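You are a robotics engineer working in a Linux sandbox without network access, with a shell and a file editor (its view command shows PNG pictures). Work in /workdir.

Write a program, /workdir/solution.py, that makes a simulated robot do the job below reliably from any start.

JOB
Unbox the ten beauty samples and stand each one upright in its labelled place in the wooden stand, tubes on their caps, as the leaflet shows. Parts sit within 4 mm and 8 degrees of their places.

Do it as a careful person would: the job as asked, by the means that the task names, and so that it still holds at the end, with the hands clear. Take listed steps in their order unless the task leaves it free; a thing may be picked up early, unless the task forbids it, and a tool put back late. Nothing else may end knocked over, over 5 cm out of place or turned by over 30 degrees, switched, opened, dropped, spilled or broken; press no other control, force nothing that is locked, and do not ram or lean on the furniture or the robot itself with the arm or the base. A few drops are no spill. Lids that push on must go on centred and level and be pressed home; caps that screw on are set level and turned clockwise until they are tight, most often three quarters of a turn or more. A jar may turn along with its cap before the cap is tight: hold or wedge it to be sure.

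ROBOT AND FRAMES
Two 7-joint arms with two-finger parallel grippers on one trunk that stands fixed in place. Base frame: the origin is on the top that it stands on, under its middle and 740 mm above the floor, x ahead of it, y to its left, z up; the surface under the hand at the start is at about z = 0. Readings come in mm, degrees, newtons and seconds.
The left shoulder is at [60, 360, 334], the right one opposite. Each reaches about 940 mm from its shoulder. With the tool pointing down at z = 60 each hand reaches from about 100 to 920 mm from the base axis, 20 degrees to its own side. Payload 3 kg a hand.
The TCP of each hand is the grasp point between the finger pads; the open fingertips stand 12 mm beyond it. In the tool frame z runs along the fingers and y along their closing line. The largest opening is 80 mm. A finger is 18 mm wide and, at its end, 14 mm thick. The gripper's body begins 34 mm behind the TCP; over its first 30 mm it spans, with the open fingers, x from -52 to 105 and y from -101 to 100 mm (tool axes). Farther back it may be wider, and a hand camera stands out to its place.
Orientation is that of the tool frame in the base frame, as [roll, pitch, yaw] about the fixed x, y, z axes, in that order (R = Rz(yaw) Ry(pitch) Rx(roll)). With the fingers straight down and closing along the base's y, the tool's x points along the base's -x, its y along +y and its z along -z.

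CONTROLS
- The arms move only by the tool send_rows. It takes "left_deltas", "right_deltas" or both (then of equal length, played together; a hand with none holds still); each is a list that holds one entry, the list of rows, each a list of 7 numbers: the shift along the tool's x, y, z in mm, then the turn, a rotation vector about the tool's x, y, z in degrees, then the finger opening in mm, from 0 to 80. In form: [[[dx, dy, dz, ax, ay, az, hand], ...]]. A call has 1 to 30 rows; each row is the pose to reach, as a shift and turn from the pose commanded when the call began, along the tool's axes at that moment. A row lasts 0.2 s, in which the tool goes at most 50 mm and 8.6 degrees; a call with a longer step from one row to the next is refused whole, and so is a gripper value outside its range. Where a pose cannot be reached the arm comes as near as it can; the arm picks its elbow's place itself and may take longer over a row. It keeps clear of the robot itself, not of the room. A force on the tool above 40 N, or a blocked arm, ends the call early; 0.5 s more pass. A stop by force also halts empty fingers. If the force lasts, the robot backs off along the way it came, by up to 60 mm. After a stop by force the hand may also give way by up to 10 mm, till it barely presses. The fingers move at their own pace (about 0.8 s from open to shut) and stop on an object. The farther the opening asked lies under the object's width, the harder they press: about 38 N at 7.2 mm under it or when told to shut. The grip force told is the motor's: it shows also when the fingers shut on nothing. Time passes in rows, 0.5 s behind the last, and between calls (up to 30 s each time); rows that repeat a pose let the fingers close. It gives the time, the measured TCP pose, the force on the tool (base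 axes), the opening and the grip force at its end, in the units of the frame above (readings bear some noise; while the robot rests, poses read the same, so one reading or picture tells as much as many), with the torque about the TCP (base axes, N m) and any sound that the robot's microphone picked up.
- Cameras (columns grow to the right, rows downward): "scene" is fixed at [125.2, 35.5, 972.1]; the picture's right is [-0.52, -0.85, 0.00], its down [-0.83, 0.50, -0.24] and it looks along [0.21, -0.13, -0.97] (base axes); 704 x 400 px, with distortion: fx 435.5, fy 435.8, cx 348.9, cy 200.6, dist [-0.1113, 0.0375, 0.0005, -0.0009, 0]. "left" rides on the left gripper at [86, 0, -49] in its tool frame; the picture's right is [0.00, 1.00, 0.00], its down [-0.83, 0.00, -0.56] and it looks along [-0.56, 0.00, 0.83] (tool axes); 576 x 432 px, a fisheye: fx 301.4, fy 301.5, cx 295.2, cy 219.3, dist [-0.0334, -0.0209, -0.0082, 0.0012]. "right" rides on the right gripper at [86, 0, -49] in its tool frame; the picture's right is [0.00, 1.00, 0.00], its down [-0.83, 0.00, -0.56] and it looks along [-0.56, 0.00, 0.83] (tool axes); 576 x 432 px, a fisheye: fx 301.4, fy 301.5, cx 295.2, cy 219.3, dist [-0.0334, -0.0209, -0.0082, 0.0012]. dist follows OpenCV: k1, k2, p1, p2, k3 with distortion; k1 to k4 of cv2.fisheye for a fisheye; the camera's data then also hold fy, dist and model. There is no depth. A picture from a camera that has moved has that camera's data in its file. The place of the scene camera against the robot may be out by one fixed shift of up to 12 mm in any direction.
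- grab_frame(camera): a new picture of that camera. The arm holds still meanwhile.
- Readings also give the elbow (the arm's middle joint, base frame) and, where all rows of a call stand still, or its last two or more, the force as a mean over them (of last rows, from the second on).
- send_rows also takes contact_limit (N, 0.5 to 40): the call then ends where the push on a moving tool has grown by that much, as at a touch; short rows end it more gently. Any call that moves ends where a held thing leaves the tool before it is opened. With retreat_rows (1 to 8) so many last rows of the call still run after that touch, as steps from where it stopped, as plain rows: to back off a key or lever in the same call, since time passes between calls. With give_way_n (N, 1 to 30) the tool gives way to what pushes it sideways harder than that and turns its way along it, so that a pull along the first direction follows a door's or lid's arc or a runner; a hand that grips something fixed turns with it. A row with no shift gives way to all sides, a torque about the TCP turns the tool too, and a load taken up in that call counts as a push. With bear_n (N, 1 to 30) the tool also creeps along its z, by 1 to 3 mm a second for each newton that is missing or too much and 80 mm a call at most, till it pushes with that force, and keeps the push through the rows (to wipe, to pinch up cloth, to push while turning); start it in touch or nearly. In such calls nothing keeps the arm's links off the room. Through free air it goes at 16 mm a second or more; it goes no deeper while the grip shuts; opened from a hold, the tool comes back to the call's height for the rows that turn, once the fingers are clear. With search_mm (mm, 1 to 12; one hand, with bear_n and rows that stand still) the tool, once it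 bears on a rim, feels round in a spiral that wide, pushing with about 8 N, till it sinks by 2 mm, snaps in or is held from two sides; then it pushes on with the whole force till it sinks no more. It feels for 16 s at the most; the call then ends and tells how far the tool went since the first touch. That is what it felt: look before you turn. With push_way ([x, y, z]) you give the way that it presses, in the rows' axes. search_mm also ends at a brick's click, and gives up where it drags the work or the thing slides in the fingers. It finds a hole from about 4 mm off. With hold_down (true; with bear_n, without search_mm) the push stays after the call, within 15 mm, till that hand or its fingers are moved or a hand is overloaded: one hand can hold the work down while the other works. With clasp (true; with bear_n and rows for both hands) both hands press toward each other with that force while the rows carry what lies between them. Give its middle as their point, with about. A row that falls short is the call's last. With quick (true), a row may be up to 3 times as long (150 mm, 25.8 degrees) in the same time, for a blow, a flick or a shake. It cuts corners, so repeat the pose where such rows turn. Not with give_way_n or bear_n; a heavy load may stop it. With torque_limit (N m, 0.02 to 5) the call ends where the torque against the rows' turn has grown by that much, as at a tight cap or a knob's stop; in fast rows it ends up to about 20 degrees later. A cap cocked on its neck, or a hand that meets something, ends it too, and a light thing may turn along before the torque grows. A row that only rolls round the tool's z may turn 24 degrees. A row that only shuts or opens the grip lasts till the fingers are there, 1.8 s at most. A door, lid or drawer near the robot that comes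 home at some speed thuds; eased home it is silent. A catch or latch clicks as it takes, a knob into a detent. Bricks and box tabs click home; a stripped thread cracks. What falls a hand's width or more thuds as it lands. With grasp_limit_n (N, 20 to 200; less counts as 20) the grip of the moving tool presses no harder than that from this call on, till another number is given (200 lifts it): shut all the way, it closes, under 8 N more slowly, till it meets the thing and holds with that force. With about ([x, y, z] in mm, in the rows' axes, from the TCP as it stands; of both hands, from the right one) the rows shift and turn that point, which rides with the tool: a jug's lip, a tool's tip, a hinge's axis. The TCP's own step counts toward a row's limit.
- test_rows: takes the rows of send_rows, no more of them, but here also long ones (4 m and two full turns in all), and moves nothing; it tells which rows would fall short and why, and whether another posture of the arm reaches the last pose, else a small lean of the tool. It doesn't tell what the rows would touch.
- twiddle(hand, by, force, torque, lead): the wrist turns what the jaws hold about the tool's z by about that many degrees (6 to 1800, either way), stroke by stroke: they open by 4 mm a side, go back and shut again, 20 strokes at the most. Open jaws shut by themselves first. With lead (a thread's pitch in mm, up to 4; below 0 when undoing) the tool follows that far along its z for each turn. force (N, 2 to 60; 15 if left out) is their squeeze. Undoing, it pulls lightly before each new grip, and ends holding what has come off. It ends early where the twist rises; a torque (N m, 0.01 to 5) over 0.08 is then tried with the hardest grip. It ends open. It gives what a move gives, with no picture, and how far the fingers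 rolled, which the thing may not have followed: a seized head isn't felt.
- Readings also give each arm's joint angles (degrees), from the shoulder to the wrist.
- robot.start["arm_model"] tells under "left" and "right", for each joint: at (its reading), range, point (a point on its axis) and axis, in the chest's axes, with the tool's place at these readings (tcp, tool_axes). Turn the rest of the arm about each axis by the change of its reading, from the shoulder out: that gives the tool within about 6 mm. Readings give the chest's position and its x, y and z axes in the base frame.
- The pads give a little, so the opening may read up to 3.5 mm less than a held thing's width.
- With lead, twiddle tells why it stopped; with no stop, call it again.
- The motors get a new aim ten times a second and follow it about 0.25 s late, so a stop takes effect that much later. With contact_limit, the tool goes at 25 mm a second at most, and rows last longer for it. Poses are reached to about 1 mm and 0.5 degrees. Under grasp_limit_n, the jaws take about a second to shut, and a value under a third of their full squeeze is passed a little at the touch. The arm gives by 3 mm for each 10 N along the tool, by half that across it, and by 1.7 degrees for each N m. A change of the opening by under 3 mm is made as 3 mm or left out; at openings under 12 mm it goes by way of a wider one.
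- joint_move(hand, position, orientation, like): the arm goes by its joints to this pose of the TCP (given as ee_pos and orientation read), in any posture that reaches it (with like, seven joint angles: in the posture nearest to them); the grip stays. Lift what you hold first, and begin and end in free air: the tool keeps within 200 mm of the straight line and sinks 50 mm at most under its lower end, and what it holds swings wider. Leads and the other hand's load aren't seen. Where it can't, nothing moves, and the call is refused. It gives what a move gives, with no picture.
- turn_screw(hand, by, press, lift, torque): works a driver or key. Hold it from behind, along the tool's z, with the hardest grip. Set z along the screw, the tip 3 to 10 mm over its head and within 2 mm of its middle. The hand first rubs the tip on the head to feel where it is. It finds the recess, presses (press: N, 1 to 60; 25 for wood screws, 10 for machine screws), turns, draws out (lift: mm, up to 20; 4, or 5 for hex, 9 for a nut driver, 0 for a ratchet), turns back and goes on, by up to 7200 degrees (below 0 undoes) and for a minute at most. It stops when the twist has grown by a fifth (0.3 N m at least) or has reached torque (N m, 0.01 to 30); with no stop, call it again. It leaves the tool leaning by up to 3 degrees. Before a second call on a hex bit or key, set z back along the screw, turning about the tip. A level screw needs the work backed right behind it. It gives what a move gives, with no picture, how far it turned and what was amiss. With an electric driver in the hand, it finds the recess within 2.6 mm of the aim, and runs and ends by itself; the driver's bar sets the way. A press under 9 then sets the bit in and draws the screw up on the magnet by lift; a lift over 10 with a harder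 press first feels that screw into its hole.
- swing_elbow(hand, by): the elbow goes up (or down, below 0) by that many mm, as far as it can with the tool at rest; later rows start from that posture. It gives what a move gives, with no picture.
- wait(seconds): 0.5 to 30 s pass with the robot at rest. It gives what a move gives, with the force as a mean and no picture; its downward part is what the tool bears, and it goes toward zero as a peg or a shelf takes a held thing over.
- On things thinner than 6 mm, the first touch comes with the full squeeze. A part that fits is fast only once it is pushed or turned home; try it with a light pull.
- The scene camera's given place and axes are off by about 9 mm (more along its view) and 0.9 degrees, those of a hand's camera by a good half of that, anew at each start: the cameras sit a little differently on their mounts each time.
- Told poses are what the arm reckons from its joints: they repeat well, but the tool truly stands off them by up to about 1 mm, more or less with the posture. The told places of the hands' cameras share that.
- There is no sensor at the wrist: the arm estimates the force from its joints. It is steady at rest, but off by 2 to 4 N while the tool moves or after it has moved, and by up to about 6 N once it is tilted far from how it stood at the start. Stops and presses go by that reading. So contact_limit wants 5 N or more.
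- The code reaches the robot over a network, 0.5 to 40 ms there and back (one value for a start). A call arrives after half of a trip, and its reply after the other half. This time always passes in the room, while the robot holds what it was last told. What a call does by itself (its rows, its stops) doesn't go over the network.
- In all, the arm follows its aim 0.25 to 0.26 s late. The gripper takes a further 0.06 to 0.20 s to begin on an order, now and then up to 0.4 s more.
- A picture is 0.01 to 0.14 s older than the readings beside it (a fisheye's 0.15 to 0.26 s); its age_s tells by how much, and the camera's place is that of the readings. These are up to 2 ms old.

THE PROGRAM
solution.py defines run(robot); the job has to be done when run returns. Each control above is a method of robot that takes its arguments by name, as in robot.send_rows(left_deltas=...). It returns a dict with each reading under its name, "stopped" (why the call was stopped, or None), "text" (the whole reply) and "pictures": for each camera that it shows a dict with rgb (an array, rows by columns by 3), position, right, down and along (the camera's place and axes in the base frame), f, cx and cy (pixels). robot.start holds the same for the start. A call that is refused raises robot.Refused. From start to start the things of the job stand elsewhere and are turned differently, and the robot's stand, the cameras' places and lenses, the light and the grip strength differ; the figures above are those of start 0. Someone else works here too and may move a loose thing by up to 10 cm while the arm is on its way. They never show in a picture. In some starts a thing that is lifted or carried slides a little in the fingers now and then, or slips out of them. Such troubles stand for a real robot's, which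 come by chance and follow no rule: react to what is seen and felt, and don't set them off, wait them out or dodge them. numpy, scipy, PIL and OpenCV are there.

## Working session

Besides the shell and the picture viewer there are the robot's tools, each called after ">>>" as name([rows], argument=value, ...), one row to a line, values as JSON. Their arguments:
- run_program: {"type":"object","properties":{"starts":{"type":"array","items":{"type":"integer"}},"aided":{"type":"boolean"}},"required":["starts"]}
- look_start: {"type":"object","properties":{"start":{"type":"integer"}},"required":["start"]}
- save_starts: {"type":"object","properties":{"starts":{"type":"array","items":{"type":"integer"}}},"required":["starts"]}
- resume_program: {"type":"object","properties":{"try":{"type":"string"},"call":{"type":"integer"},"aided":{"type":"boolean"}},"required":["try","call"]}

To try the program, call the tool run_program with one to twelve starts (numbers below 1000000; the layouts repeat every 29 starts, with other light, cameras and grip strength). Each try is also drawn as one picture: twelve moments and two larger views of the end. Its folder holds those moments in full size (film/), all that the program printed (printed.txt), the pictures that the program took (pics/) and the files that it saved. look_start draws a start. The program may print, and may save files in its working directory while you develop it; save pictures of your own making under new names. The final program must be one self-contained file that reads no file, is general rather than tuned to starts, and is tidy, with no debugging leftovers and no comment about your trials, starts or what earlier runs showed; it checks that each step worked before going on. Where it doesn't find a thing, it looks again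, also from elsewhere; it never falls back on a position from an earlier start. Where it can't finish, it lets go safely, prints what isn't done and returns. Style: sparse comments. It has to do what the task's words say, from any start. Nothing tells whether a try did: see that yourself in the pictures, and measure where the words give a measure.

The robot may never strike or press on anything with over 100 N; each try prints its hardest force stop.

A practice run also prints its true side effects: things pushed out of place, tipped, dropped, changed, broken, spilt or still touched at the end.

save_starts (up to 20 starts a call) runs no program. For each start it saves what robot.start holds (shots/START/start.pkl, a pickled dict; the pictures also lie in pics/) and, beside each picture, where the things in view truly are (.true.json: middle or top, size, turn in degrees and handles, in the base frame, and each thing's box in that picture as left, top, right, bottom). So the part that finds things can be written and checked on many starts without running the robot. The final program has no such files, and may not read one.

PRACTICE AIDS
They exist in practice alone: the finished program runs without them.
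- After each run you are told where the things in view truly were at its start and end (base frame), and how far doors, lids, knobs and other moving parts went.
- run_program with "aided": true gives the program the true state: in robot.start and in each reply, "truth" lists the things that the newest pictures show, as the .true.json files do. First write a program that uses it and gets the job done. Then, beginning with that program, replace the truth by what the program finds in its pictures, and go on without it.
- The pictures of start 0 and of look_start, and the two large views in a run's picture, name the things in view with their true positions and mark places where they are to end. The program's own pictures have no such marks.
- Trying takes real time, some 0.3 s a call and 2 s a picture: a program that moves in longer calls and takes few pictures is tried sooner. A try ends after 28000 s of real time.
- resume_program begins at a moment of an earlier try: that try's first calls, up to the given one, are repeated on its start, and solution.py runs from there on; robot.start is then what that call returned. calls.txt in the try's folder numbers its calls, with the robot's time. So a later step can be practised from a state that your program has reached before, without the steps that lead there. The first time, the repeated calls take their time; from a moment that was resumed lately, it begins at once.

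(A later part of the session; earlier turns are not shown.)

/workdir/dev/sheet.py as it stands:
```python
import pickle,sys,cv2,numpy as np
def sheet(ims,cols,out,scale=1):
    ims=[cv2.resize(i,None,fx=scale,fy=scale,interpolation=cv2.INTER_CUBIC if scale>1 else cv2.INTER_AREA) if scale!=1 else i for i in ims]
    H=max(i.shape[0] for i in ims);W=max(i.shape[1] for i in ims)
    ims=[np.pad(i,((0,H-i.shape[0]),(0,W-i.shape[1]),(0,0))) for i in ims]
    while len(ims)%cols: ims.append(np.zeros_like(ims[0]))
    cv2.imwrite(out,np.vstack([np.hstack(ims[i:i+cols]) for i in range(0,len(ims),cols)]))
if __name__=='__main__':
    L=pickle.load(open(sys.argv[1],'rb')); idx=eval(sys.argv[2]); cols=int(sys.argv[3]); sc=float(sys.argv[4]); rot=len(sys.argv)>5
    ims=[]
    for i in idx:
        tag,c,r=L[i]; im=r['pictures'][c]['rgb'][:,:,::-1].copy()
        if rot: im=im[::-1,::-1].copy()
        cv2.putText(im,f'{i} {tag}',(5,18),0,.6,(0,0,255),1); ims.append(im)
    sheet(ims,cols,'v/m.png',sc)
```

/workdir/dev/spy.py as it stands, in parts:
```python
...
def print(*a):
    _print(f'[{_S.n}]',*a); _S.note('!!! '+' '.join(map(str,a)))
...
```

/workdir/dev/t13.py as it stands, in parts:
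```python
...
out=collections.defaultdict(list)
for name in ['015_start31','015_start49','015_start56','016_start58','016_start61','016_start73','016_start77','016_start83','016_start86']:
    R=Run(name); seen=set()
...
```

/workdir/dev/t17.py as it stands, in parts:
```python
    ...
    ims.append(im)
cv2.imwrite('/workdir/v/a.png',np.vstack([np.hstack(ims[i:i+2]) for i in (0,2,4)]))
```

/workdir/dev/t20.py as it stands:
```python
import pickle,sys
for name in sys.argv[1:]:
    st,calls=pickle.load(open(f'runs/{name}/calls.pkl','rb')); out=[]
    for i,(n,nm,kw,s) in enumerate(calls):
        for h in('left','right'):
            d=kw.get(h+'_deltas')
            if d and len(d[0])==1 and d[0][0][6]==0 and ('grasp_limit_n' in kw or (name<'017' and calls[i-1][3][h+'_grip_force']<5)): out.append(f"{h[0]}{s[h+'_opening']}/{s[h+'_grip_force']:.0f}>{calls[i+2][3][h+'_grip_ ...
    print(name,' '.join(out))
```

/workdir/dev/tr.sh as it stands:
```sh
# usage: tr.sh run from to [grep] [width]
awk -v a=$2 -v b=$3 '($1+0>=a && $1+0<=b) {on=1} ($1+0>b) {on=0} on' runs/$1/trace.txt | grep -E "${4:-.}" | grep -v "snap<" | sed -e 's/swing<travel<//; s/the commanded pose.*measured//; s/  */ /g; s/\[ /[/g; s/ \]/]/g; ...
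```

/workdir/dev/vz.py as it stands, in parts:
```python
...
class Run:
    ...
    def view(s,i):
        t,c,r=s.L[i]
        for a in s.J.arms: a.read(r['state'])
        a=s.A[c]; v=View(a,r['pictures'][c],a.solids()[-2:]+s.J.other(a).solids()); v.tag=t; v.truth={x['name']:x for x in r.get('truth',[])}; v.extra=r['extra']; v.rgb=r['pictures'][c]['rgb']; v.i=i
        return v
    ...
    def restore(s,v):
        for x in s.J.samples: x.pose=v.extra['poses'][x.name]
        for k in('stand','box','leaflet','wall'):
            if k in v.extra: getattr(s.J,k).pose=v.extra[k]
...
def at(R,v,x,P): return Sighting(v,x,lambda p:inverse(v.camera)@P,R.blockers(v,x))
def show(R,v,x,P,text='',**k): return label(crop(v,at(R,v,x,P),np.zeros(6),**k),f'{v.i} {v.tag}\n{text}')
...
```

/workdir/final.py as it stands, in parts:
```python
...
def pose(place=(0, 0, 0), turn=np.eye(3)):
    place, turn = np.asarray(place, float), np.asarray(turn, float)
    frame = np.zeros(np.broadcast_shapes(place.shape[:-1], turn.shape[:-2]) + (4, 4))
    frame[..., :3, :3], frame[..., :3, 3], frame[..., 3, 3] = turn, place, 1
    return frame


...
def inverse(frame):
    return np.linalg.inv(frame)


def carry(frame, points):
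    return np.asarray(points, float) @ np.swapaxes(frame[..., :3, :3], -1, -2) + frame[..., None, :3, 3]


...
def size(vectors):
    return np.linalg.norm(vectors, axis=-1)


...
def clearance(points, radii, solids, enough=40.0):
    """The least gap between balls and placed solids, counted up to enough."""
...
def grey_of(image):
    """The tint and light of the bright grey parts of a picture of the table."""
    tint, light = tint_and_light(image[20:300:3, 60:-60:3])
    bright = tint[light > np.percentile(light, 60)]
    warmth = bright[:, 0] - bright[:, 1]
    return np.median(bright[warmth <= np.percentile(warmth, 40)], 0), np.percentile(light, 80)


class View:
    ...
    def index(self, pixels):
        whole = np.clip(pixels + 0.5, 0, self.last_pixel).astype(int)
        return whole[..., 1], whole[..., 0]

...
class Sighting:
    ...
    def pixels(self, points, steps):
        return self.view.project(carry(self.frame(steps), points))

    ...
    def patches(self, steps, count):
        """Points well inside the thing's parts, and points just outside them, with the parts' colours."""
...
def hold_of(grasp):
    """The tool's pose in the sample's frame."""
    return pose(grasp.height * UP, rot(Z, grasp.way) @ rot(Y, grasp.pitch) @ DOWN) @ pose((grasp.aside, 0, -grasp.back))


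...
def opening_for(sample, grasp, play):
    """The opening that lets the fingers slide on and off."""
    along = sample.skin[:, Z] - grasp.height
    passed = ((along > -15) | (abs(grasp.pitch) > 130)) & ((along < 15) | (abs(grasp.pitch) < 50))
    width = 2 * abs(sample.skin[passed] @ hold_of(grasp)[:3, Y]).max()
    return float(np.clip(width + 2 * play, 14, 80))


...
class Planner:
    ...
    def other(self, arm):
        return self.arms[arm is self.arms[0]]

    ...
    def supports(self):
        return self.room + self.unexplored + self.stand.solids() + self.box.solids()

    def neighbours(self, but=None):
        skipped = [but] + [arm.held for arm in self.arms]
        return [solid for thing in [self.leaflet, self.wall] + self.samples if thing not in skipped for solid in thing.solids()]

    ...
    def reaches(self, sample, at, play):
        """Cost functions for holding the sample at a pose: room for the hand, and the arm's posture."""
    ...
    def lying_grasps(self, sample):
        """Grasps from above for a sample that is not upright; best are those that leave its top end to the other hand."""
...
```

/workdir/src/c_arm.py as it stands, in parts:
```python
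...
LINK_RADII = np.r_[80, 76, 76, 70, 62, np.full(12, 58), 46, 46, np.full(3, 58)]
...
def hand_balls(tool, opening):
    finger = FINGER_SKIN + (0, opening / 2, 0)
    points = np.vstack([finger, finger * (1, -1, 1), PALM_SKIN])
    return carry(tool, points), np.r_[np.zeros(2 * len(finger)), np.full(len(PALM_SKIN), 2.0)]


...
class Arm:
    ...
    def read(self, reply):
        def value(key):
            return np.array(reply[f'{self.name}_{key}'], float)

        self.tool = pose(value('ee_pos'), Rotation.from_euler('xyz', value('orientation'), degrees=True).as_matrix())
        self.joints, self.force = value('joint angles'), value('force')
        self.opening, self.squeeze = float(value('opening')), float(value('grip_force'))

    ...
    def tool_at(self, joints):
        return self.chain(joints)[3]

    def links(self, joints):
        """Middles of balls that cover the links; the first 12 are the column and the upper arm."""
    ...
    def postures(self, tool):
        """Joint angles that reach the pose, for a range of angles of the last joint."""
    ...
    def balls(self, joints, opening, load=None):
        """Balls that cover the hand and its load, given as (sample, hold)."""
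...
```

>>> run_program(starts=[116,117,120,121,124,127,130,132,134,142], aided=true)

```text
start 116: the program ran to its end; ended at 629 s after 398 calls; force stops 0; side effects: none; picture: runs/018_start116/film.png
truly, at the start (base frame, mm): large taming cream sachet middle [446.0, 160.0, 54.0], turned -90.0 degrees; small taming cream sachet middle [446.0, -20.0, 44.0], turned -90.0 degrees; dry shampoo can middle [444.0, 67.0, 57.0], turned -90.0 degrees; mint mask tube middle [295.0, 165.0, 33.0], turned -90.0 degrees; mini hand cream tube middle [294.0, -13.0, 32.0], turned -90.0 degrees; square polish bottle middle [384.0, -25.0, 38.0], turned -90.0 degrees; scent vial middle [386.0, 175.0, 36.0], turned -90.0 degrees; square lipstick middle [335.0, -90.0, 35.0], turned -166.0 degrees; lip balm pot middle [384.0, 110.0, 23.0], turned -90.0 degrees; serum carton middle [293.0, 75.0, 34.0], turned -90.0 degrees; sample stand leaflet middle [610.0, -89.0, 133.0], turned -89.0 degrees; open july box middle [356.0, 75.0, 17.0], turned -90.0 degrees; sample stand middle [356.0, -270.0, 23.0], turned -90.0 degrees
truly, at the end (base frame, mm): large taming cream sachet middle [401.0, -171.0, 76.0], turned -90.0 degrees; small taming cream sachet middle [401.0, -258.0, 66.0], turned -90.0 degrees; dry shampoo can middle [402.0, -327.0, 79.0], turned -91.0 degrees; mint mask tube middle [402.0, -388.0, 74.0], turned -89.0 degrees; mini hand cream tube middle [325.0, -147.0, 51.0], turned -89.0 degrees; square polish bottle middle [326.0, -198.0, 42.0], turned -90.0 degrees; scent vial middle [326.0, -246.0, 40.0], turned -89.0 degrees; square lipstick middle [326.0, -288.0, 43.0], turned -89.0 degrees; lip balm pot middle [327.0, -337.0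, 27.0], turned -90.0 degrees; serum carton middle [326.0, -392.0, 46.0], turned -90.0 degrees
[397] All ten samples stand in their places.
[397] real 677 cpu 115 pics 90 t 628.9 refused 1

start 117: the program ran to its end; ended at 656 s after 405 calls; force stops 0; side effects: none; picture: runs/018_start117/film.png
truly, at the start (base frame, mm): large taming cream sachet middle [396.0, 210.0, 54.0], turned -90.0 degrees; small taming cream sachet middle [396.0, 30.0, 44.0], turned -90.0 degrees; dry shampoo can middle [394.0, 117.0, 57.0], turned -90.0 degrees; mint mask tube middle [245.0, 215.0, 33.0], turned -90.0 degrees; mini hand cream tube middle [244.0, 37.0, 32.0], turned -90.0 degrees; square polish bottle middle [334.0, 25.0, 38.0], turned -90.0 degrees; scent vial middle [336.0, 225.0, 36.0], turned -90.0 degrees; square lipstick middle [272.0, -40.0, 35.0], turned -21.0 degrees; lip balm pot middle [334.0, 160.0, 23.0], turned -90.0 degrees; serum carton middle [243.0, 125.0, 34.0], turned -90.0 degrees; sample stand leaflet middle [560.0, -70.0, 133.0], turned -88.0 degrees; sample stand middle [306.0, -220.0, 23.0], turned -90.0 degrees; open july box middle [306.0, 125.0, 17.0], turned -90.0 degrees
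truly, at the end (base frame, mm): large taming cream sachet middle [350.0, -122.0, 76.0], turned -90.0 degrees; small taming cream sachet middle [350.0, -208.0, 66.0], turned -90.0 degrees; dry shampoo can middle [353.0, -278.0, 79.0], turned -94.0 degrees; mint mask tube middle [353.0, -338.0, 74.0], turned -90.0 degrees; mini hand cream tube middle [275.0, -97.0, 51.0], turned -90.0 degrees; square polish bottle middle [276.0, -149.0, 42.0], turned -90.0 degrees; scent vial middle [276.0, -196.0, 40.0], turned -91.0 degrees; square lipstick middle [276.0, -238.0, 43.0], turned 1.0 degrees; lip balm pot middle [276.0, -288.0, 27.0], turned -90.0 degrees; serum carton middle [276.0, -342.0, 46.0], turned -90.0 degrees
[405] All ten samples stand in their places.
[405] real 681 cpu 122 pics 93 t 656.1 refused 0

start 120: the program ran to its end; ended at 583 s after 379 calls; force stops 0; side effects: none; picture: runs/018_start120/film.png
truly, at the start (base frame, mm): large taming cream sachet middle [446.0, 260.0, 54.0], turned -90.0 degrees; small taming cream sachet middle [446.0, 80.0, 44.0], turned -90.0 degrees; dry shampoo can middle [444.0, 167.0, 57.0], turned -90.0 degrees; mint mask tube middle [295.0, 265.0, 33.0], turned -90.0 degrees; mini hand cream tube middle [294.0, 87.0, 32.0], turned -90.0 degrees; square polish bottle middle [384.0, 75.0, 38.0], turned -90.0 degrees; scent vial middle [386.0, 275.0, 36.0], turned -90.0 degrees; square lipstick middle [384.0, 140.0, 39.0], turned -90.0 degrees; lip balm pot middle [384.0, 210.0, 23.0], turned -90.0 degrees; serum carton middle [293.0, 175.0, 34.0], turned -90.0 degrees; sample stand leaflet middle [607.0, -18.0, 133.0], turned -93.0 degrees; sample stand middle [356.0, -170.0, 23.0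], turned -90.0 degrees; open july box middle [356.0, 175.0, 17.0], turned -90.0 degrees
truly, at the end (base frame, mm): large taming cream sachet middle [400.0, -71.0, 76.0], turned -90.0 degrees; small taming cream sachet middle [401.0, -158.0, 66.0], turned -90.0 degrees; dry shampoo can middle [402.0, -228.0, 79.0], turned -90.0 degrees; mint mask tube middle [402.0, -288.0, 74.0], turned -90.0 degrees; mini hand cream tube middle [326.0, -47.0, 51.0], turned -90.0 degrees; square polish bottle middle [326.0, -99.0, 42.0], turned -90.0 degrees; scent vial middle [326.0, -146.0, 40.0], turned -94.0 degrees; square lipstick middle [326.0, -187.0, 43.0], turned -90.0 degrees; lip balm pot middle [326.0, -237.0, 27.0], turned -91.0 degrees; serum carton middle [326.0, -292.0, 46.0], turned -90.0 degrees
[379] All ten samples stand in their places.
[379] real 604 cpu 103 pics 86 t 582.7 refused 0

start 121: the program ran to its end; ended at 691 s after 445 calls; force stops 0; side effects: none; picture: runs/018_start121/film.png
truly, at the start (base frame, mm): large taming cream sachet middle [396.0, 210.0, 54.0], turned -90.0 degrees; small taming cream sachet middle [396.0, 30.0, 44.0], turned -90.0 degrees; dry shampoo can middle [394.0, 117.0, 57.0], turned -90.0 degrees; mint mask tube middle [245.0, 215.0, 33.0], turned -90.0 degrees; mini hand cream tube middle [244.0, 37.0, 32.0], turned -90.0 degrees; square polish bottle middle [334.0, 25.0, 38.0], turned -90.0 degrees; scent vial middle [336.0, 225.0, 36.0], turned -90.0 degrees; square lipstick middle [279.0, -40.0, 35.0], turned 73.0 degrees; lip balm pot middle [334.0, 160.0, 23.0], turned -90.0 degrees; serum carton middle [243.0, 125.0, 34.0], turned -90.0 degrees; sample stand leaflet middle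 [562.0, -83.0, 133.0], turned -92.0 degrees; sample stand middle [306.0, -220.0, 23.0], turned -90.0 degrees; open july box middle [306.0, 125.0, 17.0], turned -90.0 degrees
truly, at the end (base frame, mm): large taming cream sachet middle [350.0, -121.0, 76.0], turned -90.0 degrees; small taming cream sachet middle [351.0, -208.0, 66.0], turned -90.0 degrees; dry shampoo can middle [352.0, -279.0, 79.0], turned -89.0 degrees; mint mask tube middle [352.0, -338.0, 74.0], turned -91.0 degrees; mini hand cream tube middle [276.0, -97.0, 51.0], turned -89.0 degrees; square polish bottle middle [276.0, -149.0, 42.0], turned -90.0 degrees; scent vial middle [276.0, -196.0, 40.0], turned -89.0 degrees; square lipstick middle [276.0, -238.0, 43.0], turned 91.0 degrees; lip balm pot middle [276.0, -287.0, 27.0], turned -89.0 degrees; serum carton middle [276.0, -342.0, 46.0], turned -90.0 degrees
[415] All ten samples stand in their places.
[415] real 722 cpu 132 pics 90 t 690.6 refused 30

start 124: the program ran to its end; ended at 601 s after 389 calls; force stops 0; side effects: none; picture: runs/018_start124/film.png
truly, at the start (base frame, mm): large taming cream sachet middle [446.0, 210.0, 54.0], turned -90.0 degrees; small taming cream sachet middle [446.0, 30.0, 44.0], turned -90.0 degrees; dry shampoo can middle [444.0, 117.0, 57.0], turned -90.0 degrees; mint mask tube middle [295.0, 215.0, 33.0], turned -90.0 degrees; mini hand cream tube middle [294.0, 37.0, 32.0], turned -90.0 degrees; square polish bottle middle [384.0, 25.0, 38.0], turned -90.0 degrees; scent vial middle [386.0, 225.0, 36.0], turned -90.0 degrees; square lipstick middle [384.0, 90.0, 39.0], turned -90.0 degrees; lip balm pot middle [384.0, 160.0, 23.0], turned -90.0 degrees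; serum carton middle [293.0, 125.0, 34.0], turned -90.0 degrees; sample stand leaflet middle [609.0, -84.0, 133.0], turned -89.0 degrees; open july box middle [356.0, 125.0, 17.0], turned -90.0 degrees; sample stand middle [356.0, -220.0, 23.0], turned -90.0 degrees
truly, at the end (base frame, mm): large taming cream sachet middle [400.0, -121.0, 76.0], turned -90.0 degrees; small taming cream sachet middle [401.0, -208.0, 66.0], turned -90.0 degrees; dry shampoo can middle [401.0, -278.0, 79.0], turned -89.0 degrees; mint mask tube middle [402.0, -338.0, 74.0], turned -90.0 degrees; mini hand cream tube middle [326.0, -97.0, 51.0], turned -89.0 degrees; square polish bottle middle [326.0, -149.0, 42.0], turned -90.0 degrees; scent vial middle [326.0, -196.0, 40.0], turned -90.0 degrees; square lipstick middle [326.0, -238.0, 43.0], turned -89.0 degrees; lip balm pot middle [326.0, -287.0, 27.0], turned -90.0 degrees; serum carton middle [326.0, -342.0, 46.0], turned -90.0 degrees
[389] All ten samples stand in their places.
[389] real 617 cpu 103 pics 87 t 600.9 refused 0

start 127: the program ran to its end; ended at 948 s after 596 calls; force stops 0; side effects: none; picture: runs/018_start127/film.png
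truly, at the start (base frame, mm): large taming cream sachet middle [446.0, 210.0, 54.0], turned -90.0 degrees; small taming cream sachet middle [446.0, 30.0, 44.0], turned -90.0 degrees; dry shampoo can middle [444.0, 117.0, 57.0], turned -90.0 degrees; mint mask tube middle [295.0, 215.0, 33.0], turned -90.0 degrees; mini hand cream tube middle [294.0, 37.0, 32.0], turned -90.0 degrees; square polish bottle middle [378.0, -38.0, 34.0], turned -112.0 degrees; scent vial middle [386.0, 225.0, 36.0], turned -90.0 degrees; square lipstick middle [384.0, 90.0, 39.0], turned -90.0 degrees; lip balm pot middle [384.0, 160.0, 23.0], turned -90.0 degrees; serum carton middle [293.0, 125.0, 34.0], turned -90.0 degrees; sample stand leaflet middle [627.0, -14.0, 133.0], turned -88.0 degrees; open july box middle [356.0, 125.0, 17.0], turned -90.0 degrees; sample stand middle [356.0, -220.0, 23.0], turned -90.0 degrees
truly, at the end (base frame, mm): large taming cream sachet middle [400.0, -121.0, 76.0], turned -90.0 degrees; small taming cream sachet middle [400.0, -208.0, 66.0], turned -90.0 degrees; dry shampoo can middle [401.0, -278.0, 79.0], turned -93.0 degrees; mint mask tube middle [184.0, 132.0, 9.0], turned 132.0 degrees; mini hand cream tube middle [325.0, -97.0, 51.0], turned -89.0 degrees; square polish bottle middle [326.0, -149.0, 42.0], turned -88.0 degrees; scent vial middle [326.0, -196.0, 40.0], turned -88.0 degrees; square lipstick middle [326.0, -238.0, 43.0], turned -90.0 degrees; lip balm pot middle [326.0, -287.0, 27.0], turned -89.0 degrees; serum carton middle [327.0, -343.0, 46.0], turned -90.0 degrees
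[171] 171 rise<take stopped in row 8 (right hand): the held thing left the tool; the commanded pose is now the 
[171] the mask tube left the fingers
[185] no way to take the mask tube
[192] no way to take the mask tube
[199] no way to take the mask tube
[205] no way to take the mask tube
[211] no way to take the mask tube
[217] no way to take the mask tube
[223] no way to take the mask tube
[421] no way to take the mask tube
[430] no way to take the mask tube
[439] no way to take the mask tube
[448] no way to take the mask tube
[457] no way to take the mask tube
[466] no way to take the mask tube
[475] no way to take the mask tube
[484] no way to take the mask tube
[507] no way to take the mask tube
[516] no way to take the mask tube
[526] no way to take the mask tube
[535] no way to take the mask tube
[544] no way to take the mask tube
[553] no way to take the mask tube
[562] no way to take the mask tube
[572] no way to take the mask tube
[596] Not in their places: mask tube.
[596] real 839 cpu 155 pics 138 t 947.9 refused 0

start 130: the program ran to its end; ended at 625 s after 392 calls; force stops 0; side effects: none; picture: runs/018_start130/film.png
truly, at the start (base frame, mm): large taming cream sachet middle [396.0, 260.0, 54.0], turned -90.0 degrees; small taming cream sachet middle [396.0, 80.0, 44.0], turned -90.0 degrees; dry shampoo can middle [394.0, 167.0, 57.0], turned -90.0 degrees; mint mask tube middle [245.0, 265.0, 33.0], turned -90.0 degrees; mini hand cream tube middle [244.0, 87.0, 32.0], turned -90.0 degrees; square polish bottle middle [283.0, 8.0, 34.0], turned 122.0 degrees; scent vial middle [336.0, 275.0, 36.0], turned -90.0 degrees; square lipstick middle [334.0, 140.0, 39.0], turned -90.0 degrees; lip balm pot middle [334.0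, 210.0, 23.0], turned -90.0 degrees; serum carton middle [243.0, 175.0, 34.0], turned -90.0 degrees; sample stand leaflet middle [568.0, -67.0, 133.0], turned -91.0 degrees; open july box middle [306.0, 175.0, 17.0], turned -90.0 degrees; sample stand middle [306.0, -170.0, 23.0], turned -90.0 degrees
truly, at the end (base frame, mm): large taming cream sachet middle [350.0, -72.0, 76.0], turned -90.0 degrees; small taming cream sachet middle [352.0, -157.0, 66.0], turned -90.0 degrees; dry shampoo can middle [351.0, -228.0, 79.0], turned -90.0 degrees; mint mask tube middle [352.0, -289.0, 74.0], turned -90.0 degrees; mini hand cream tube middle [276.0, -47.0, 51.0], turned -89.0 degrees; square polish bottle middle [276.0, -99.0, 42.0], turned 90.0 degrees; scent vial middle [276.0, -146.0, 40.0], turned 122.0 degrees; square lipstick middle [276.0, -188.0, 43.0], turned -92.0 degrees; lip balm pot middle [277.0, -237.0, 27.0], turned -91.0 degrees; serum carton middle [276.0, -292.0, 46.0], turned -89.0 degrees
[392] All ten samples stand in their places.
[392] real 675 cpu 121 pics 86 t 625.2 refused 0

start 132: the program ran to its end; ended at 601 s after 391 calls; force stops 0; side effects: none; picture: runs/018_start132/film.png
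truly, at the start (base frame, mm): large taming cream sachet middle [446.0, 210.0, 54.0], turned -90.0 degrees; small taming cream sachet middle [446.0, 30.0, 44.0], turned -90.0 degrees; dry shampoo can middle [444.0, 117.0, 57.0], turned -90.0 degrees; mint mask tube middle [295.0, 215.0, 33.0], turned -90.0 degrees; mini hand cream tube middle [294.0, 37.0, 32.0], turned -90.0 degrees; square polish bottle middle [308.0, -40.0, 34.0], turned -40.0 degrees; scent vial middle [386.0, 225.0, 36.0], turned -90.0 degrees; square lipstick middle [384.0, 90.0, 39.0], turned -90.0 degrees; lip balm pot middle [384.0, 160.0, 23.0], turned -90.0 degrees; serum carton middle [293.0, 125.0, 34.0], turned -90.0 degrees; sample stand leaflet middle [608.0, -2.0, 133.0], turned -88.0 degrees; sample stand middle [356.0, -220.0, 23.0], turned -90.0 degrees; open july box middle [356.0, 125.0, 17.0], turned -90.0 degrees
truly, at the end (base frame, mm): large taming cream sachet middle [400.0, -121.0, 76.0], turned -90.0 degrees; small taming cream sachet middle [401.0, -209.0, 66.0], turned -90.0 degrees; dry shampoo can middle [402.0, -279.0, 79.0], turned -88.0 degrees; mint mask tube middle [402.0, -338.0, 74.0], turned -90.0 degrees; mini hand cream tube middle [326.0, -97.0, 51.0], turned -88.0 degrees; square polish bottle middle [326.0, -149.0, 42.0], turned 1.0 degrees; scent vial middle [326.0, -196.0, 40.0], turned -90.0 degrees; square lipstick middle [325.0, -238.0, 43.0], turned -90.0 degrees; lip balm pot middle [326.0, -288.0, 27.0], turned -92.0 degrees; serum carton middle [326.0, -342.0, 46.0], turned -90.0 degrees
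[391] All ten samples stand in their places.
[391] real 654 cpu 115 pics 88 t 601.1 refused 0

start 134: the program ran to its end; ended at 797 s after 521 calls; force stops 0; side effects: none; picture: runs/018_start134/film.png
truly, at the start (base frame, mm): large taming cream sachet middle [446.0, 310.0, 54.0], turned -90.0 degrees; small taming cream sachet middle [446.0, 130.0, 44.0], turned -90.0 degrees; dry shampoo can middle [444.0, 217.0, 57.0], turned -90.0 degrees; mint mask tube middle [295.0, 315.0, 33.0], turned -90.0 degrees; mini hand cream tube middle [294.0, 137.0, 32.0], turned -90.0 degrees; square polish bottle middle [384.0, 125.0, 38.0], turned -90.0 degrees; scent vial middle [386.0, 325.0, 36.0], turned -90.0 degrees; square lipstick middle [384.0, 190.0, 39.0], turned -90.0 degrees; lip balm pot middle [384.0, 260.0, 23.0], turned -90.0 degrees; serum carton middle [293.0, 225.0, 34.0], turned -90.0 degrees; sample stand leaflet middle [619.0, 42.0, 133.0], turned -92.0 degrees; open july box middle [356.0, 225.0, 17.0], turned -90.0 degrees; sample stand middle [356.0, -120.0, 23.0], turned -90.0 degrees
truly, at the end (base frame, mm): large taming cream sachet middle [400.0, -22.0, 76.0], turned -90.0 degrees; small taming cream sachet middle [401.0, -107.0, 66.0], turned -90.0 degrees; dry shampoo can middle [403.0, -178.0, 79.0], turned -95.0 degrees; mint mask tube middle [402.0, -239.0, 74.0], turned -83.0 degrees; mini hand cream tube middle [325.0, 3.0, 51.0], turned -90.0 degrees; square polish bottle middle [326.0, -49.0, 42.0], turned -91.0 degrees; scent vial middle [325.0, -96.0, 40.0], turned -98.0 degrees; square lipstick middle [326.0, -138.0, 43.0], turned -90.0 degrees; lip balm pot middle [325.0, -187.0, 27.0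], turned -88.0 degrees; serum carton middle [326.0, -243.0, 46.0], turned -90.0 degrees
[240] the mask tube is nowhere to be seen
[290] the mask tube is nowhere to be seen
[520] Not in their places: mask tube.
[520] real 754 cpu 139 pics 122 t 797.3 refused 1

start 142: the program ran to its end; ended at 1066 s after 630 calls; force stops 0; side effects: none; picture: runs/018_start142/film.png
truly, at the start (base frame, mm): large taming cream sachet middle [396.0, 310.0, 54.0], turned -90.0 degrees; small taming cream sachet middle [396.0, 130.0, 44.0], turned -90.0 degrees; dry shampoo can middle [394.0, 217.0, 57.0], turned -90.0 degrees; mint mask tube middle [245.0, 315.0, 33.0], turned -90.0 degrees; mini hand cream tube middle [244.0, 137.0, 32.0], turned -90.0 degrees; square polish bottle middle [334.0, 125.0, 38.0], turned -90.0 degrees; scent vial middle [336.0, 325.0, 36.0], turned -90.0 degrees; square lipstick middle [334.0, 190.0, 39.0], turned -90.0 degrees; lip balm pot middle [334.0, 260.0, 23.0], turned -90.0 degrees; serum carton middle [243.0, 225.0, 34.0], turned -90.0 degrees; sample stand leaflet middle [557.0, 60.0, 133.0], turned -92.0 degrees; sample stand middle [306.0, -120.0, 23.0], turned -90.0 degrees; open july box middle [306.0, 225.0, 17.0], turned -90.0 degrees
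truly, at the end (base frame, mm): large taming cream sachet middle [350.0, -21.0, 76.0], turned -90.0 degrees; small taming cream sachet middle [351.0, -107.0, 66.0], turned -90.0 degrees; dry shampoo can middle [351.0, -178.0, 79.0], turned -88.0 degrees; mint mask tube middle [352.0, -238.0, 74.0], turned -89.0 degrees; mini hand cream tube middle [276.0, 3.0, 51.0], turned -90.0 degrees; square polish bottle middle [276.0, -49.0, 42.0], turned -91.0 degrees; scent vial middle [276.0, -96.0, 40.0], turned -89.0 degrees; square lipstick middle [276.0, -138.0, 43.0], turned -90.0 degrees; lip balm pot middle [276.0, -186.0, 27.0], turned -89.0 degrees; serum carton middle [276.0, -242.0, 46.0], turned -90.0 degrees
[121] the small sachet has slid in the fingers
[172] the small sachet has slid in the fingers
[238] 238 close_on<take  {'right hand out of reach, approached as far as the arm can': "row 6 (row 6: the arm would
[238] the fingers met something above the mask tube
[260] 260 close_on<take  {'right hand out of reach, approached as far as the arm can': "row 6 (row 6: the arm would
[260] the fingers met something above the mask tube
[284] the fingers missed the mask tube
[344] 344 rise<take stopped in row 8 (left hand): the held thing left the tool; the commanded pose is now the  {'heard': 'thud'}
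[344] the mask tube left the fingers
[627] All ten samples stand in their places.
[627] real 929 cpu 194 pics 126 t 1066.3 refused 3
```

```bash
cd /workdir; grep -H "left the tool" runs/*/trace.txt | grep -v '!!!' | sed 's/runs.//; s/.trace.txt//; s/q\[[^]]*\]//; s/  */ /g; s/the commanded pose.*measured one//' | cut -c1-200; sh dev/tr.sh 018_start127 160 186 "." 150 | grep -v join | grep -v "fit id"; dev/py dev/t20.py $(cd runs; ls -d 018*) | cut -c1-75
```

```text
010_start2:187 t268.2 send l rows<rise<take<bring p[383.7 25.3 152.1] F[1.3, 0.9, -0.7] op0.0 stopped in row 7 (left hand): the held thing left the tool; '}
012_start27:118 t163.1 send r rows<rise<take<bring p[210.4 264.8 85.8] F[-0.1, 0.9, -1.0] op0.0 stopped in row 5 (right hand): the held thing left the tool;  
016_start58:414 t647.6 join l swing<travel<arrange<look<overview<survey p[601.7 346.7 344.8] F[0.2, 1.8, 1.7] op22.6 stopped (left hand): the held thing left the tool;  {'heard': 'thud'}
016_start83:134 t228.6 send l rise<take p[393.4 16.4 192.6] F[-0.3, -0.5, -0.2] op2.6 stopped in row 7 (left hand): the held thing left the tool;  
016_start83:439 t709.7 join r swing<travel<arrange<set_down p[ 302.6 -562.9 172.8] F[0.4, 0.5, 0.8] op0.0 stopped (right hand): the held thing left the tool;  {'heard': 'thud'}
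018_start127:171 t274.3 send r rise<take p[259. 214.4 181.7] F[1.3, 1.1, -1.6] op0.0 stopped in row 8 (right hand): the held thing left the tool;  
018_start142:344 t594.6 send l rise<take p[ 159.6 -102.8 157.2] F[-0.5, 0.7, -2.4] op0.0 stopped in row 8 (left hand): the held thing left the tool;  {'heard': 'thud'}
165 t266.5 send r go<take p[257.9 215.1 111.3]  op37.8 
 fit sight<take mask tube v1 e0.98 c0.73 s0.00 n237 at[295.9 214.7 32.9] err[0.9 -0.3 -0.1] tilt98/99
168 t268.9 send r go<take p[259.9 214.5 79.8]  op37.8 
169 t271.2 send r close_on<take p[259.6 215.2 40.1]  op37.8 
170 t272.1 send r grip<close_on<take p[259.6 215.1 39.9]  op25.8 
171 t274.3 send r rise<take p[259. 214.4 181.7]  op0.0  8 (right hand): the held thing left the tool; one 
!!! 171 rise<take  8 (right hand): the held thing left the tool; the commanded pose is now the 
!!! the mask tube left the fingers
 fit search<id<find mask tube v2 e0.55 c0.55 s0.21 n376 at[189.7 139.4 14.8] err[5.7 7.4 5.8] tilt52/99
 fit search<id<find mask tube v2 e0.68 c0.74 s0.38 n457 at[180.3 134.3 14.3] err[-3.7 2.3 5.3] tilt91/99
 fit search<id<find mask tube v2 e0.85 c0.81 s0.26 n425 at[183.8 131.4 7.9] err[-0.2 -0.6 -1.1] tilt97/99
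 fit search<id<find mask tube v2 e0.55 c0.74 s0.37 n350 at[171. 118.5 4.2] err[-13. -13.5 -4.8] tilt68/99
 fit search<id<find mask tube v2 e0.48 c0.61 s0.38 n401 at[186.3 126.5 8.] err[2.3 -5.5 -1.] tilt94/99
 fit search<id<find mask tube v2 e0.59 c0.77 s0.45 n426 at[182.3 123.9 12.1] err[-1.7 -8.1 3.1] tilt103/99
 fit review<find stand v1 e0.41 c0.26 s0.00 n114 at[356.5 -220.6 23.4] err[0.5 -0.6 0.4] tilt0/0
!!! no way to take the mask tube
186 t295.4 send r rise p[196.1 122. 179.5]  op80.1 
018_start116 r31.2/18>17 l31.2/17>18
018_start117 r31.1/19>19 l31.1/20>20
018_start120 r31.2/20>20 l31.2/20>20
018_start121 r31.1/17>17 l31.1/17>19
018_start124 r31.3/16>17 l31.0/17>18
018_start127 r31.2/20>20 l31.2/21>21
018_start130 r31.4/17>17 l31.2/17>17
018_start132 r31.3/18>18 l31.0/18>18
018_start134 r31.2/18>18 l31.2/17>18
018_start142 r31.4/18>18 l31.1/18>18
```

```bash
cd /workdir; sh dev/tr.sh 018_start134 195 240 "fit|==|!!!|lower|release" 150 | grep -v "fit id<cl" | cut -c1-140 | head -40
```

```text
 fit id<find mask tube v2 e0.19 c0.01 s0.01 n73 at[292. 314.7 33.7] err[-110. 552.7 -40.3] tilt99/0
 fit id<find mask tube v2 e0.77 c0.16 s0.00 n316 at[401.3 -238.3 73.6] err[-0.7 -0.3 -0.4] tilt1/0
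 fit id<find mask tube v2 e0.78 c0.16 s0.00 n317 at[401.3 -238.3 74.1] err[-0.7 -0.3 0.1] tilt1/0
 fit id<find mask tube v2 e0.79 c0.16 s0.00 n317 at[401.3 -238.3 74.1] err[-0.7 -0.3 0.1] tilt1/0
 fit id<find mask tube v2 e0.49 c0.15 s0.04 n329 at[401. -240.1 74.3] err[-1. -2.1 0.3] tilt2/0
 fit id<find mask tube v2 e0.78 c0.15 s0.00 n315 at[401.3 -238.3 74.1] err[-0.7 -0.3 0.1] tilt1/0
 fit search<id<find mask tube v2 e0.61 c0.17 s0.02 n337 at[406. -236.9 80.3] err[4. 1.1 6.3] tilt8/0
 fit search<id<find mask tube v2 e0.54 c0.14 s0.03 n328 at[400.9 -240.9 74.] err[-1.1 -2.9 -0.] tilt4/0
 fit search<id<find mask tube v2 e0.40 c0.16 s0.27 n351 at[416.6 -230.3 61.5] err[14.6 7.7 -12.5] tilt99/0
 fit search<id<find mask tube v2 e0.36 c0.21 s0.24 n425 at[397.6 -242.6 65.2] err[-4.4 -4.6 -8.8] tilt108/0
 fit search<id<find mask tube v2 e0.51 c0.12 s0.05 n292 at[417.5 -224.8 58.1] err[15.5 13.2 -15.9] tilt88/0
 fit search<id<find mask tube v2 e0.38 c0.13 s0.14 n387 at[403.4 -229.4 62.1] err[1.4 8.6 -11.9] tilt115/0
 fit id<find mask tube v2 e0.24 c0.03 s0.07 n85 at[295.4 315.3 33.8] err[-106.6 553.3 -40.2] tilt99/0
 fit id<find mask tube v2 e0.81 c0.17 s0.00 n307 at[401.6 -238.2 73.7] err[-0.4 -0.2 -0.3] tilt1/0
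 fit id<find mask tube v2 e0.80 c0.17 s0.00 n306 at[401.6 -238.2 73.9] err[-0.4 -0.2 -0.1] tilt1/0
 fit id<find mask tube v2 e0.81 c0.16 s0.00 n306 at[401.6 -238.2 73.9] err[-0.4 -0.2 -0.1] tilt1/0
 fit id<find mask tube v2 e0.50 c0.17 s0.05 n318 at[401.6 -238.8 73.9] err[-0.4 -0.8 -0.1] tilt1/0
 fit id<find mask tube v2 e0.80 c0.18 s0.00 n314 at[401.6 -238.2 73.9] err[-0.4 -0.2 -0.1] tilt1/0
 fit search<id<find mask tube v2 e0.59 c0.21 s0.06 n356 at[406.2 -237.8 90.7] err[4.2 0.2 16.7] tilt14/0
 fit search<id<find mask tube v2 e0.47 c0.15 s0.04 n338 at[401.1 -239.8 76.9] err[-0.9 -1.8 2.9] tilt2/0
 fit search<id<find mask tube v2 e0.41 c0.19 s0.24 n365 at[414.5 -229.2 65.4] err[12.5 8.8 -8.6] tilt93/0
 fit search<id<find mask tube v2 e0.34 c0.22 s0.22 n434 at[397.4 -239.1 62.8] err[-4.6 -1.1 -11.2] tilt98/0
 fit search<id<find mask tube v2 e0.32 c0.09 s0.03 n479 at[408. -249.9 66.2] err[6. -11.9 -7.8] tilt93/0
 fit search<id<find mask tube v2 e0.32 c0.05 s0.02 n406 at[427.3 -215. 54.3] err[25.3 23. -19.7] tilt98/0
 fit id<find mask tube v2 e0.21 c0.03 s0.06 n74 at[292.4 315.7 34.] err[-109.6 553.7 -40.] tilt99/0
 fit id<find mask tube v2 e0.80 c0.17 s0.00 n309 at[401.7 -238.2 73.5] err[-0.3 -0.2 -0.5] tilt1/0
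 fit id<find mask tube v2 e0.80 c0.18 s0.00 n307 at[401.7 -238.2 73.8] err[-0.3 -0.2 -0.2] tilt1/0
 fit id<find mask tube v2 e0.50 c0.17 s0.04 n305 at[401.3 -236.8 73.3] err[-0.7 1.2 -0.7] tilt4/0
 fit id<find mask tube v2 e0.80 c0.16 s0.00 n310 at[401.7 -238.2 73.6] err[-0.3 -0.2 -0.4] tilt1/0
 fit search<id<find mask tube v2 e0.69 c0.21 s0.05 n556 at[406. -237.6 92.] err[4. 0.4 18.] tilt15/0
 fit search<id<find mask tube v2 e0.38 c0.14 s0.24 n372 at[414.2 -228.4 66.] err[12.2 9.6 -8.] tilt90/0
 fit search<id<find mask tube v2 e0.32 c0.21 s0.20 n468 at[396. -241.8 67.1] err[-6. -3.8 -6.9] tilt95/0
 fit search<id<find mask tube v2 e0.38 c0.10 s0.04 n427 at[405.6 -247.3 66.6] err[3.6 -9.3 -7.4] tilt126/0
 fit search<id<find mask tube v2 e0.31 c0.05 s0.07 n373 at[409.5 -219. 57.9] err[7.5 19. -16.1] tilt121/0
 fit search<id<find mask tube v2 e0.53 c0.15 s0.08 n329 at[415.6 -225.1 64.] err[13.6 12.9 -10.] tilt87/0
!!! the mask tube is nowhere to be seen
```

```bash
cd /workdir; cat > dev/t19.py <<'EOF'
from vz import *
R=Run(sys.argv[1]); J=R.J; x=J.samples[int(sys.argv[2])]; call=int(sys.argv[3])
i=[i for i,(t,c,r) in enumerate(R.L) if r['call']>call][0]; v=R.view(i); R.restore(v)
if x.pose is None: x.pose=v.extra['last'][x.name]
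print(x.pose)
room,posture=J.reaches(x,x.pose,4.5)
O=J.lying_grasps(x); print(len(O)); seen=set()
sup,nb=J.supports(),J.neighbours(x)
for c,a,g in sorted(O,key=lambda o:o[0]):
    if a is J.arms[0] and g[:3] not in seen:
        b=hand_balls(x.pose@hold_of(g),opening_for(x,g,4.5)); cl=[clearance(*b,[s]) for s in sup]
        if min(cl)<1 and g.back<11: continue
        seen.add(g[:3]); tool=x.pose@hold_of(g); print(tuple(g),f'room {room(g):.1f} {np.argmin(cl)} {min(cl):.1f}',[(round(posture(a,g)[0],1),len(a.postures(tool))) for a in J.arms])
        if len(seen)>12: break
ims=[show(R,R.view(k),x,x.pose,H=400,W=500) for k in (i-2,i-1)]
R=Run('018_start134'); ks=[i for i,(t,c,r) in enumerate(R.L) if 'around<find' in t][:2]
for k in ks:
    v=R.view(k); R.restore(v); x=R.J.samples[3]; P=R.J.stand.pose@x.seat; ims.append(show(R,v,x,P,H=400,W=300,gain=1))
    sg=at(R,v,x,P); inner,_=sg.patches(np.zeros(6),200); px=sg.pixels(inner.points,np.zeros(6))[inner.colours=='mint']; print(v.arm.name,v.arm.grey,np.percentile(v.tint[v.index(px)],[20,50,80],axis=0).T,np.percentile(v.light[v.index(px)],[20,50,80]))
cv2.imwrite('/workdir/v/a.png',np.hstack(ims))
EOF
dev/py dev/t19.py 018_start127 3 185; grep -h "out of reach" runs/018_start142/trace.txt | head -1 | cut -c1-420;  grep -h "REFUSED" runs/018_start121/trace.txt | sed 's/swing<//g' | cut -c1-110 | head -8; grep -h "== plan" runs/018_start142/trace.txt | sed -n '8,22p'
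```

```text
[[ -0.06   0.68  -0.73 219.38]
 [  0.18  -0.72  -0.68 164.15]
 [ -0.98  -0.17  -0.08  11.86]
 [  0.     0.     0.     1.  ]]
644
(0, -90, 11, 11, 0) room inf 6 -9.5 [(np.float64(4.7), 59), (np.float64(7.4), 48)]
(0, -90, 15, 11, 0) room inf 6 -8.4 [(np.float64(7.1), 57), (np.float64(7.0), 47)]
(0, -100, 11, 11, 0) room inf 6 -10.6 [(np.float64(0.3), 58), (np.float64(10.8), 45)]
(0, -80, 11, 11, 0) room inf 6 -8.8 [(np.float64(inf), 90), (np.float64(4.8), 69)]
(0, -100, 15, 11, 0) room inf 6 -9.6 [(np.float64(0.3), 58), (np.float64(12.6), 42)]
(0, -80, 15, 11, 0) room inf 6 -7.0 [(np.float64(inf), 91), (np.float64(5.5), 79)]
(0, -110, 11, 11, 0) room inf 6 -12.0 [(np.float64(0.3), 54), (np.float64(inf), 50)]
(0, -70, 11, 11, 0) room inf 6 -8.4 [(np.float64(inf), 102), (np.float64(3.4), 80)]
(0, -110, 15, 11, 0) room inf 6 -10.5 [(np.float64(0.3), 55), (np.float64(inf), 49)]
(0, -70, 15, 11, 0) room inf 6 -6.8 [(np.float64(inf), 99), (np.float64(3.4), 78)]
(0, -120, 11, 11, 0) room inf 6 -13.8 [(np.float64(0.3), 48), (np.float64(inf), 61)]
(180, 90, 11, 11, 0) room inf 6 -10.7 [(np.float64(4.7), 67), (np.float64(inf), 29)]
(0, -60, 11, 11, 0) room inf 6 -8.8 [(np.float64(inf), 0), (np.float64(2.6), 75)]
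right (array([ 0.03, -0.07], dtype=float32), np.float32(5.42082)) [[ 0.02  0.11  0.14]
 [-0.2  -0.12 -0.04]] [-1.11 -0.29 -0.05]
left (array([ 0.05, -0.1 ], dtype=float32), np.float32(5.027501)) [[ 0.09  0.11  0.12]
 [-0.17 -0.13 -0.05]] [-1.12 -0.73 -0.38]
238 t379.7 send r close_on<take p[217.9 315.7  64.6] q[50 56 28 80  3 58 68] F[0.7, -0.1, 2.3] op38.1  {'right hand out of reach, approached as far as the arm can': "row 6 (row 6: the arm would meet the robot's body; short by 6.0 mm and 0.0 degrees)"}
  REFUSED travel<_travel<arrange<look<check_all right [-55. -20.   0. 135.   0.  65. -45.] it found no way the
  REFUSED travel<_travel<arrange<look<check_all right [-55. -20.   0. 135.   0.  65. -45.] it found no way the
  REFUSED travel<_travel<arrange<look<check_all right [-40. -20.  -1. 135.  -0.  65. -45.] it found no way the
  REFUSED travel<_travel<arrange<look<check_all right [-55. -20.   0. 135.   0.  65. -45.] it found no way the
  REFUSED travel<_travel<arrange<look<check_all right [-42. -20.  -6. 135.  -2.  65. -43.] it found no way the
  REFUSED travel<_travel<arrange<look<check_all right [-55. -20.   0. 135.   0.  65. -45.] it found no way the
  REFUSED travel<_travel<arrange<look<check_all right [-35. -29. -26. 124. -25.  57. -29.] it found no way the
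  REFUSED travel<_travel<arrange<look<check_all right [-32. -25. -22. 130. -16.  61. -34.] it found no way the
  == plan_put right -> r[90.   0.3 78.1  0.  -1.3] drop 0 0.0s
  == plan_take shampoo can -> l[35  0 92  0  0] 1.4s
  == plan_put left -> l[35.2 -0.3 91.6  0.   0.1] drop 0 0.0s
  == plan_take mask tube -> r[  0 -70  15  11   0] 15.7s
  == plan_take mask tube -> r[  0 -70  15  10   0] 17.6s
  == plan_take mask tube -> r[180.  90.  82.  11.   0.] 28.2s
  == plan_take mask tube -> r[180  80  11  10   0] 27.3s
  == plan_put right -> None 0.0s
  == plan_meeting right -> None 1.1s
  == plan_rest right -> r[-179.8   81.8   11.7    8.9   -1.3] drop 0 6.2s
  == plan_take mask tube -> l[  0 -90  11  10   0] 2.8s
  == plan_take mask tube -> l[   0 -100   11   11    0] 3.5s
  == plan_put left -> None 0.0s
  == plan_meeting left -> [270  12  82   0   0] 1.5s
  == plan_put right -> r[270.  12.  82.  -0.   0.] drop 0 0.0s
```

View /workdir/v/a.png

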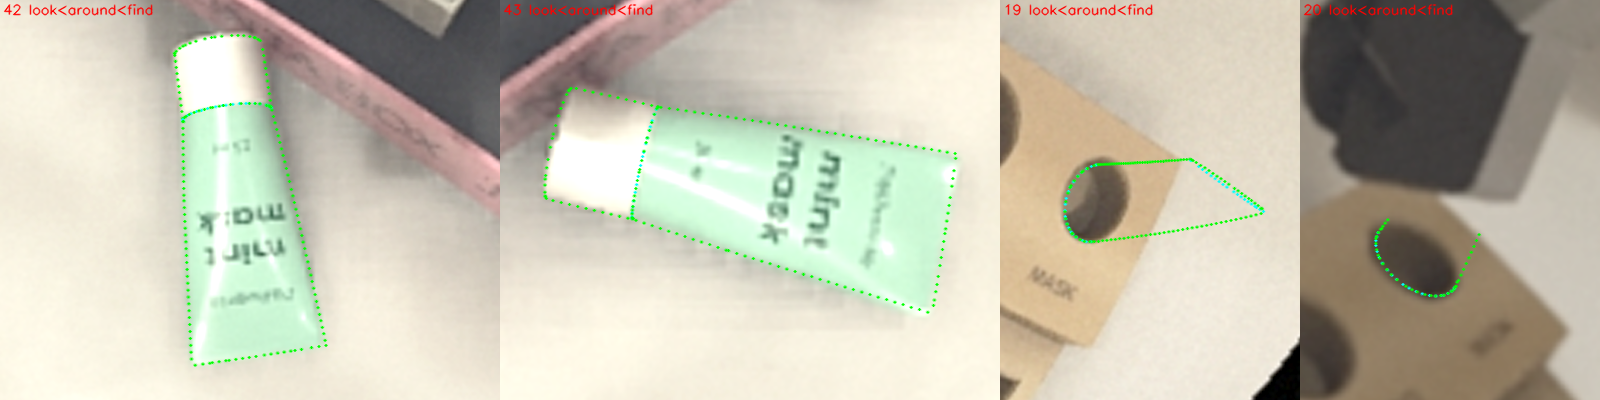

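```bash
cd /workdir; cat > dev/t21.py <<'EOF'
from vz import *
R=Run('018_start134'); ks=[i for i,(t,c,r) in enumerate(R.L) if 'around<find' in t and r['call']>190][:2]+[i for i,(t,c,r) in enumerate(R.L) if 'check_all' in t][:2]; ims=[]
for k in ks:
    v=R.view(k); R.restore(v); x=R.J.samples[3]; P=R.J.stand.pose@x.seat; ims.append(cv2.resize(v.rgb[:,:,::-1],None,fx=.7,fy=.7))
    sg=at(R,v,x,P); inner,_=sg.patches(np.zeros(6),200); px=sg.pixels(inner.points,np.zeros(6))[inner.colours=='mint']; print(v.arm.name,v.arm.grey,grey_of(v.image),np.percentile(v.tint[v.index(px)],[20,50,80],axis=0).T.ravel(),np.percentile(v.light[v.index(px)],[20,50,80]))
cv2.imwrite('/workdir/v/a.png',np.hstack(ims))
def limit(J,a,q,p):
    o=J.other(a); L,M=a.links(q),o.links(p); D=size(L[:,None]-M)-LINK_RADII[:,None]-LINK_RADII; i,j=np.unravel_index(D.argmin(),D.shape)
    pts=a.balls(q,a.asked)[0]; E=size(pts[:,None]-M)-LINK_RADII; k=np.unravel_index(E.argmin(),E.shape); F=size(o.balls(p,o.asked)[0][:,None]-L)-LINK_RADII
    return f'links {i}-{j} {D.min():.0f}; hand-{k[1]} {E.min():.0f} at {carry(inverse(a.tool_at(q)),[pts[k[0]]])[0].round()}; ohand {F.min():.0f}'
for name,n in (('018_start142',238),('018_start142',260),('016_start86',194),('018_start121',392),('018_start121',396)):
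    R=Run(name); st=[c for c in R.calls if c[0]<=n][-1][3]; J=R.J
    for a in J.arms: a.read(st)
    print(name,n,limit(J,J.arms[0],J.arms[0].joints,J.arms[1].joints),J.arms[0].joints,J.arms[1].joints)
EOF
dev/py dev/t21.py; grep -B3 -m1 "REFUSED" runs/018_start121/trace.txt | cut -c1-170;  grep -A3 "REFUSED" runs/018_start121/trace.txt | tail -4| cut -c1-170
```

```text
right (array([ 0.03, -0.07], dtype=float32), np.float32(5.42082)) (array([ 0.03, -0.07], dtype=float32), np.float32(5.347107)) [-0.2  -0.18 -0.1  -0.16 -0.15 -0.14] [-0.44 -0.33 -0.29]
right (array([ 0.03, -0.07], dtype=float32), np.float32(5.42082)) (array([ 0.03, -0.07], dtype=float32), np.float32(5.4194565)) [-0.19 -0.17 -0.1  -0.16 -0.15 -0.14] [-0.6  -0.4  -0.26]
right (array([ 0.03, -0.07], dtype=float32), np.float32(5.42082)) (array([ 0.03, -0.08], dtype=float32), np.float32(5.333098)) [-0.17 -0.14 -0.06 -0.12 -0.11 -0.07] [-0.71 -0.32 -0.08]
left (array([ 0.05, -0.1 ], dtype=float32), np.float32(5.027501)) (array([ 0.04, -0.08], dtype=float32), np.float32(5.0070305)) [-0.18 -0.17 -0.09 -0.09 -0.08 -0.07] [-0.74 -0.56 -0.39]
018_start142 238 links 19-6 25; hand-2 4 at [113.  17. -38.]; ohand 176 [50.4 55.8 27.8 80.5  3.1 58.4 67.6] [-30.5 -19.9   0.5 134.8   0.1  65.2 -44.9]
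018_start142 260 links 19-6 27; hand-2 4 at [113.  17. -38.]; ohand 178 [48.4 56.  30.2 81.9  0.9 56.6 68.4] [-30.2 -20.1   0.1 135.3   0.1  64.6 -45. ]
016_start86 194 links 19-6 61; hand-2 20 at [113.  17. -38.]; ohand 196 [56.1 59.9 18.2 73.1 20.1 66.4 56.9] [-30.2 -20.    0.1 134.9   0.3  65.2 -45.1]
018_start121 392 links 7-19 28; hand-21 226 at [ 21. 102. -34.]; ohand 45 [-29.6 -22.8 -22.2 132.6  -9.8  64.8 -36.8] [62.5 45.6 11.6 73.5  2.9 65.3 69.2]
018_start121 396 links 7-19 29; hand-21 295 at [ 25. 102. -58.]; ohand 45 [-28.  -18.6 -41.1 136.   -9.8  62.5 -26.8] [62.5 45.6 11.6 73.5  2.9 65.2 69.2]
381 PIC 86 l snap<put
    fit measure_stand<put stand v1 e0.97 c0.89 s0.02 n533 [-0.5 -0.3  0.5  0.   0.   0. ] at[ 303.9 -219.6   23.5] err[-2.1  0.4  0.5] tilt0/0
    fit inspect<put serum carton v1 e0.94 c0.59 s0.01 n146 [-0.7 -0.1  0.7  0.  -0.2 -0.4] at[ 273.8 -342.1   46.6] err[-2.2 -0.1  0.6] tilt0/0
  REFUSED swing<travel<_travel<arrange<look<check_all right [-55. -20.   0. 135.   0.  65. -45.] it found no way there; nothing moved
  REFUSED swing<swing<swing<swing<travel<_travel<arrange<look<check_all right [-48. -14. -25. 137.  -2.  61. -32.] it found no way there; nothing moved
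397 t657.9 join l swing<travel<_travel<arrange<look<check_all p[532.3   0.1 367. ] q[ 26  14  17  94 -15  84  43] F[-1.2, 0.8, -1.0] op35.5  
398 t660.5 join l swing<travel<_travel<arrange<look<check_all p[467.7 452.5 478.6] q[-16 -23  10 121 -16  87  10] F[-1.0, 1.5, -0.8] op35.5  
399 t662.6 join l swing<travel<_travel<arrange<look<check_all p[312.2 720.1 365. ] q[-57 -20   2 135   0  65 -45] F[-0.7, 1.3, 0.0] op35.5  
```

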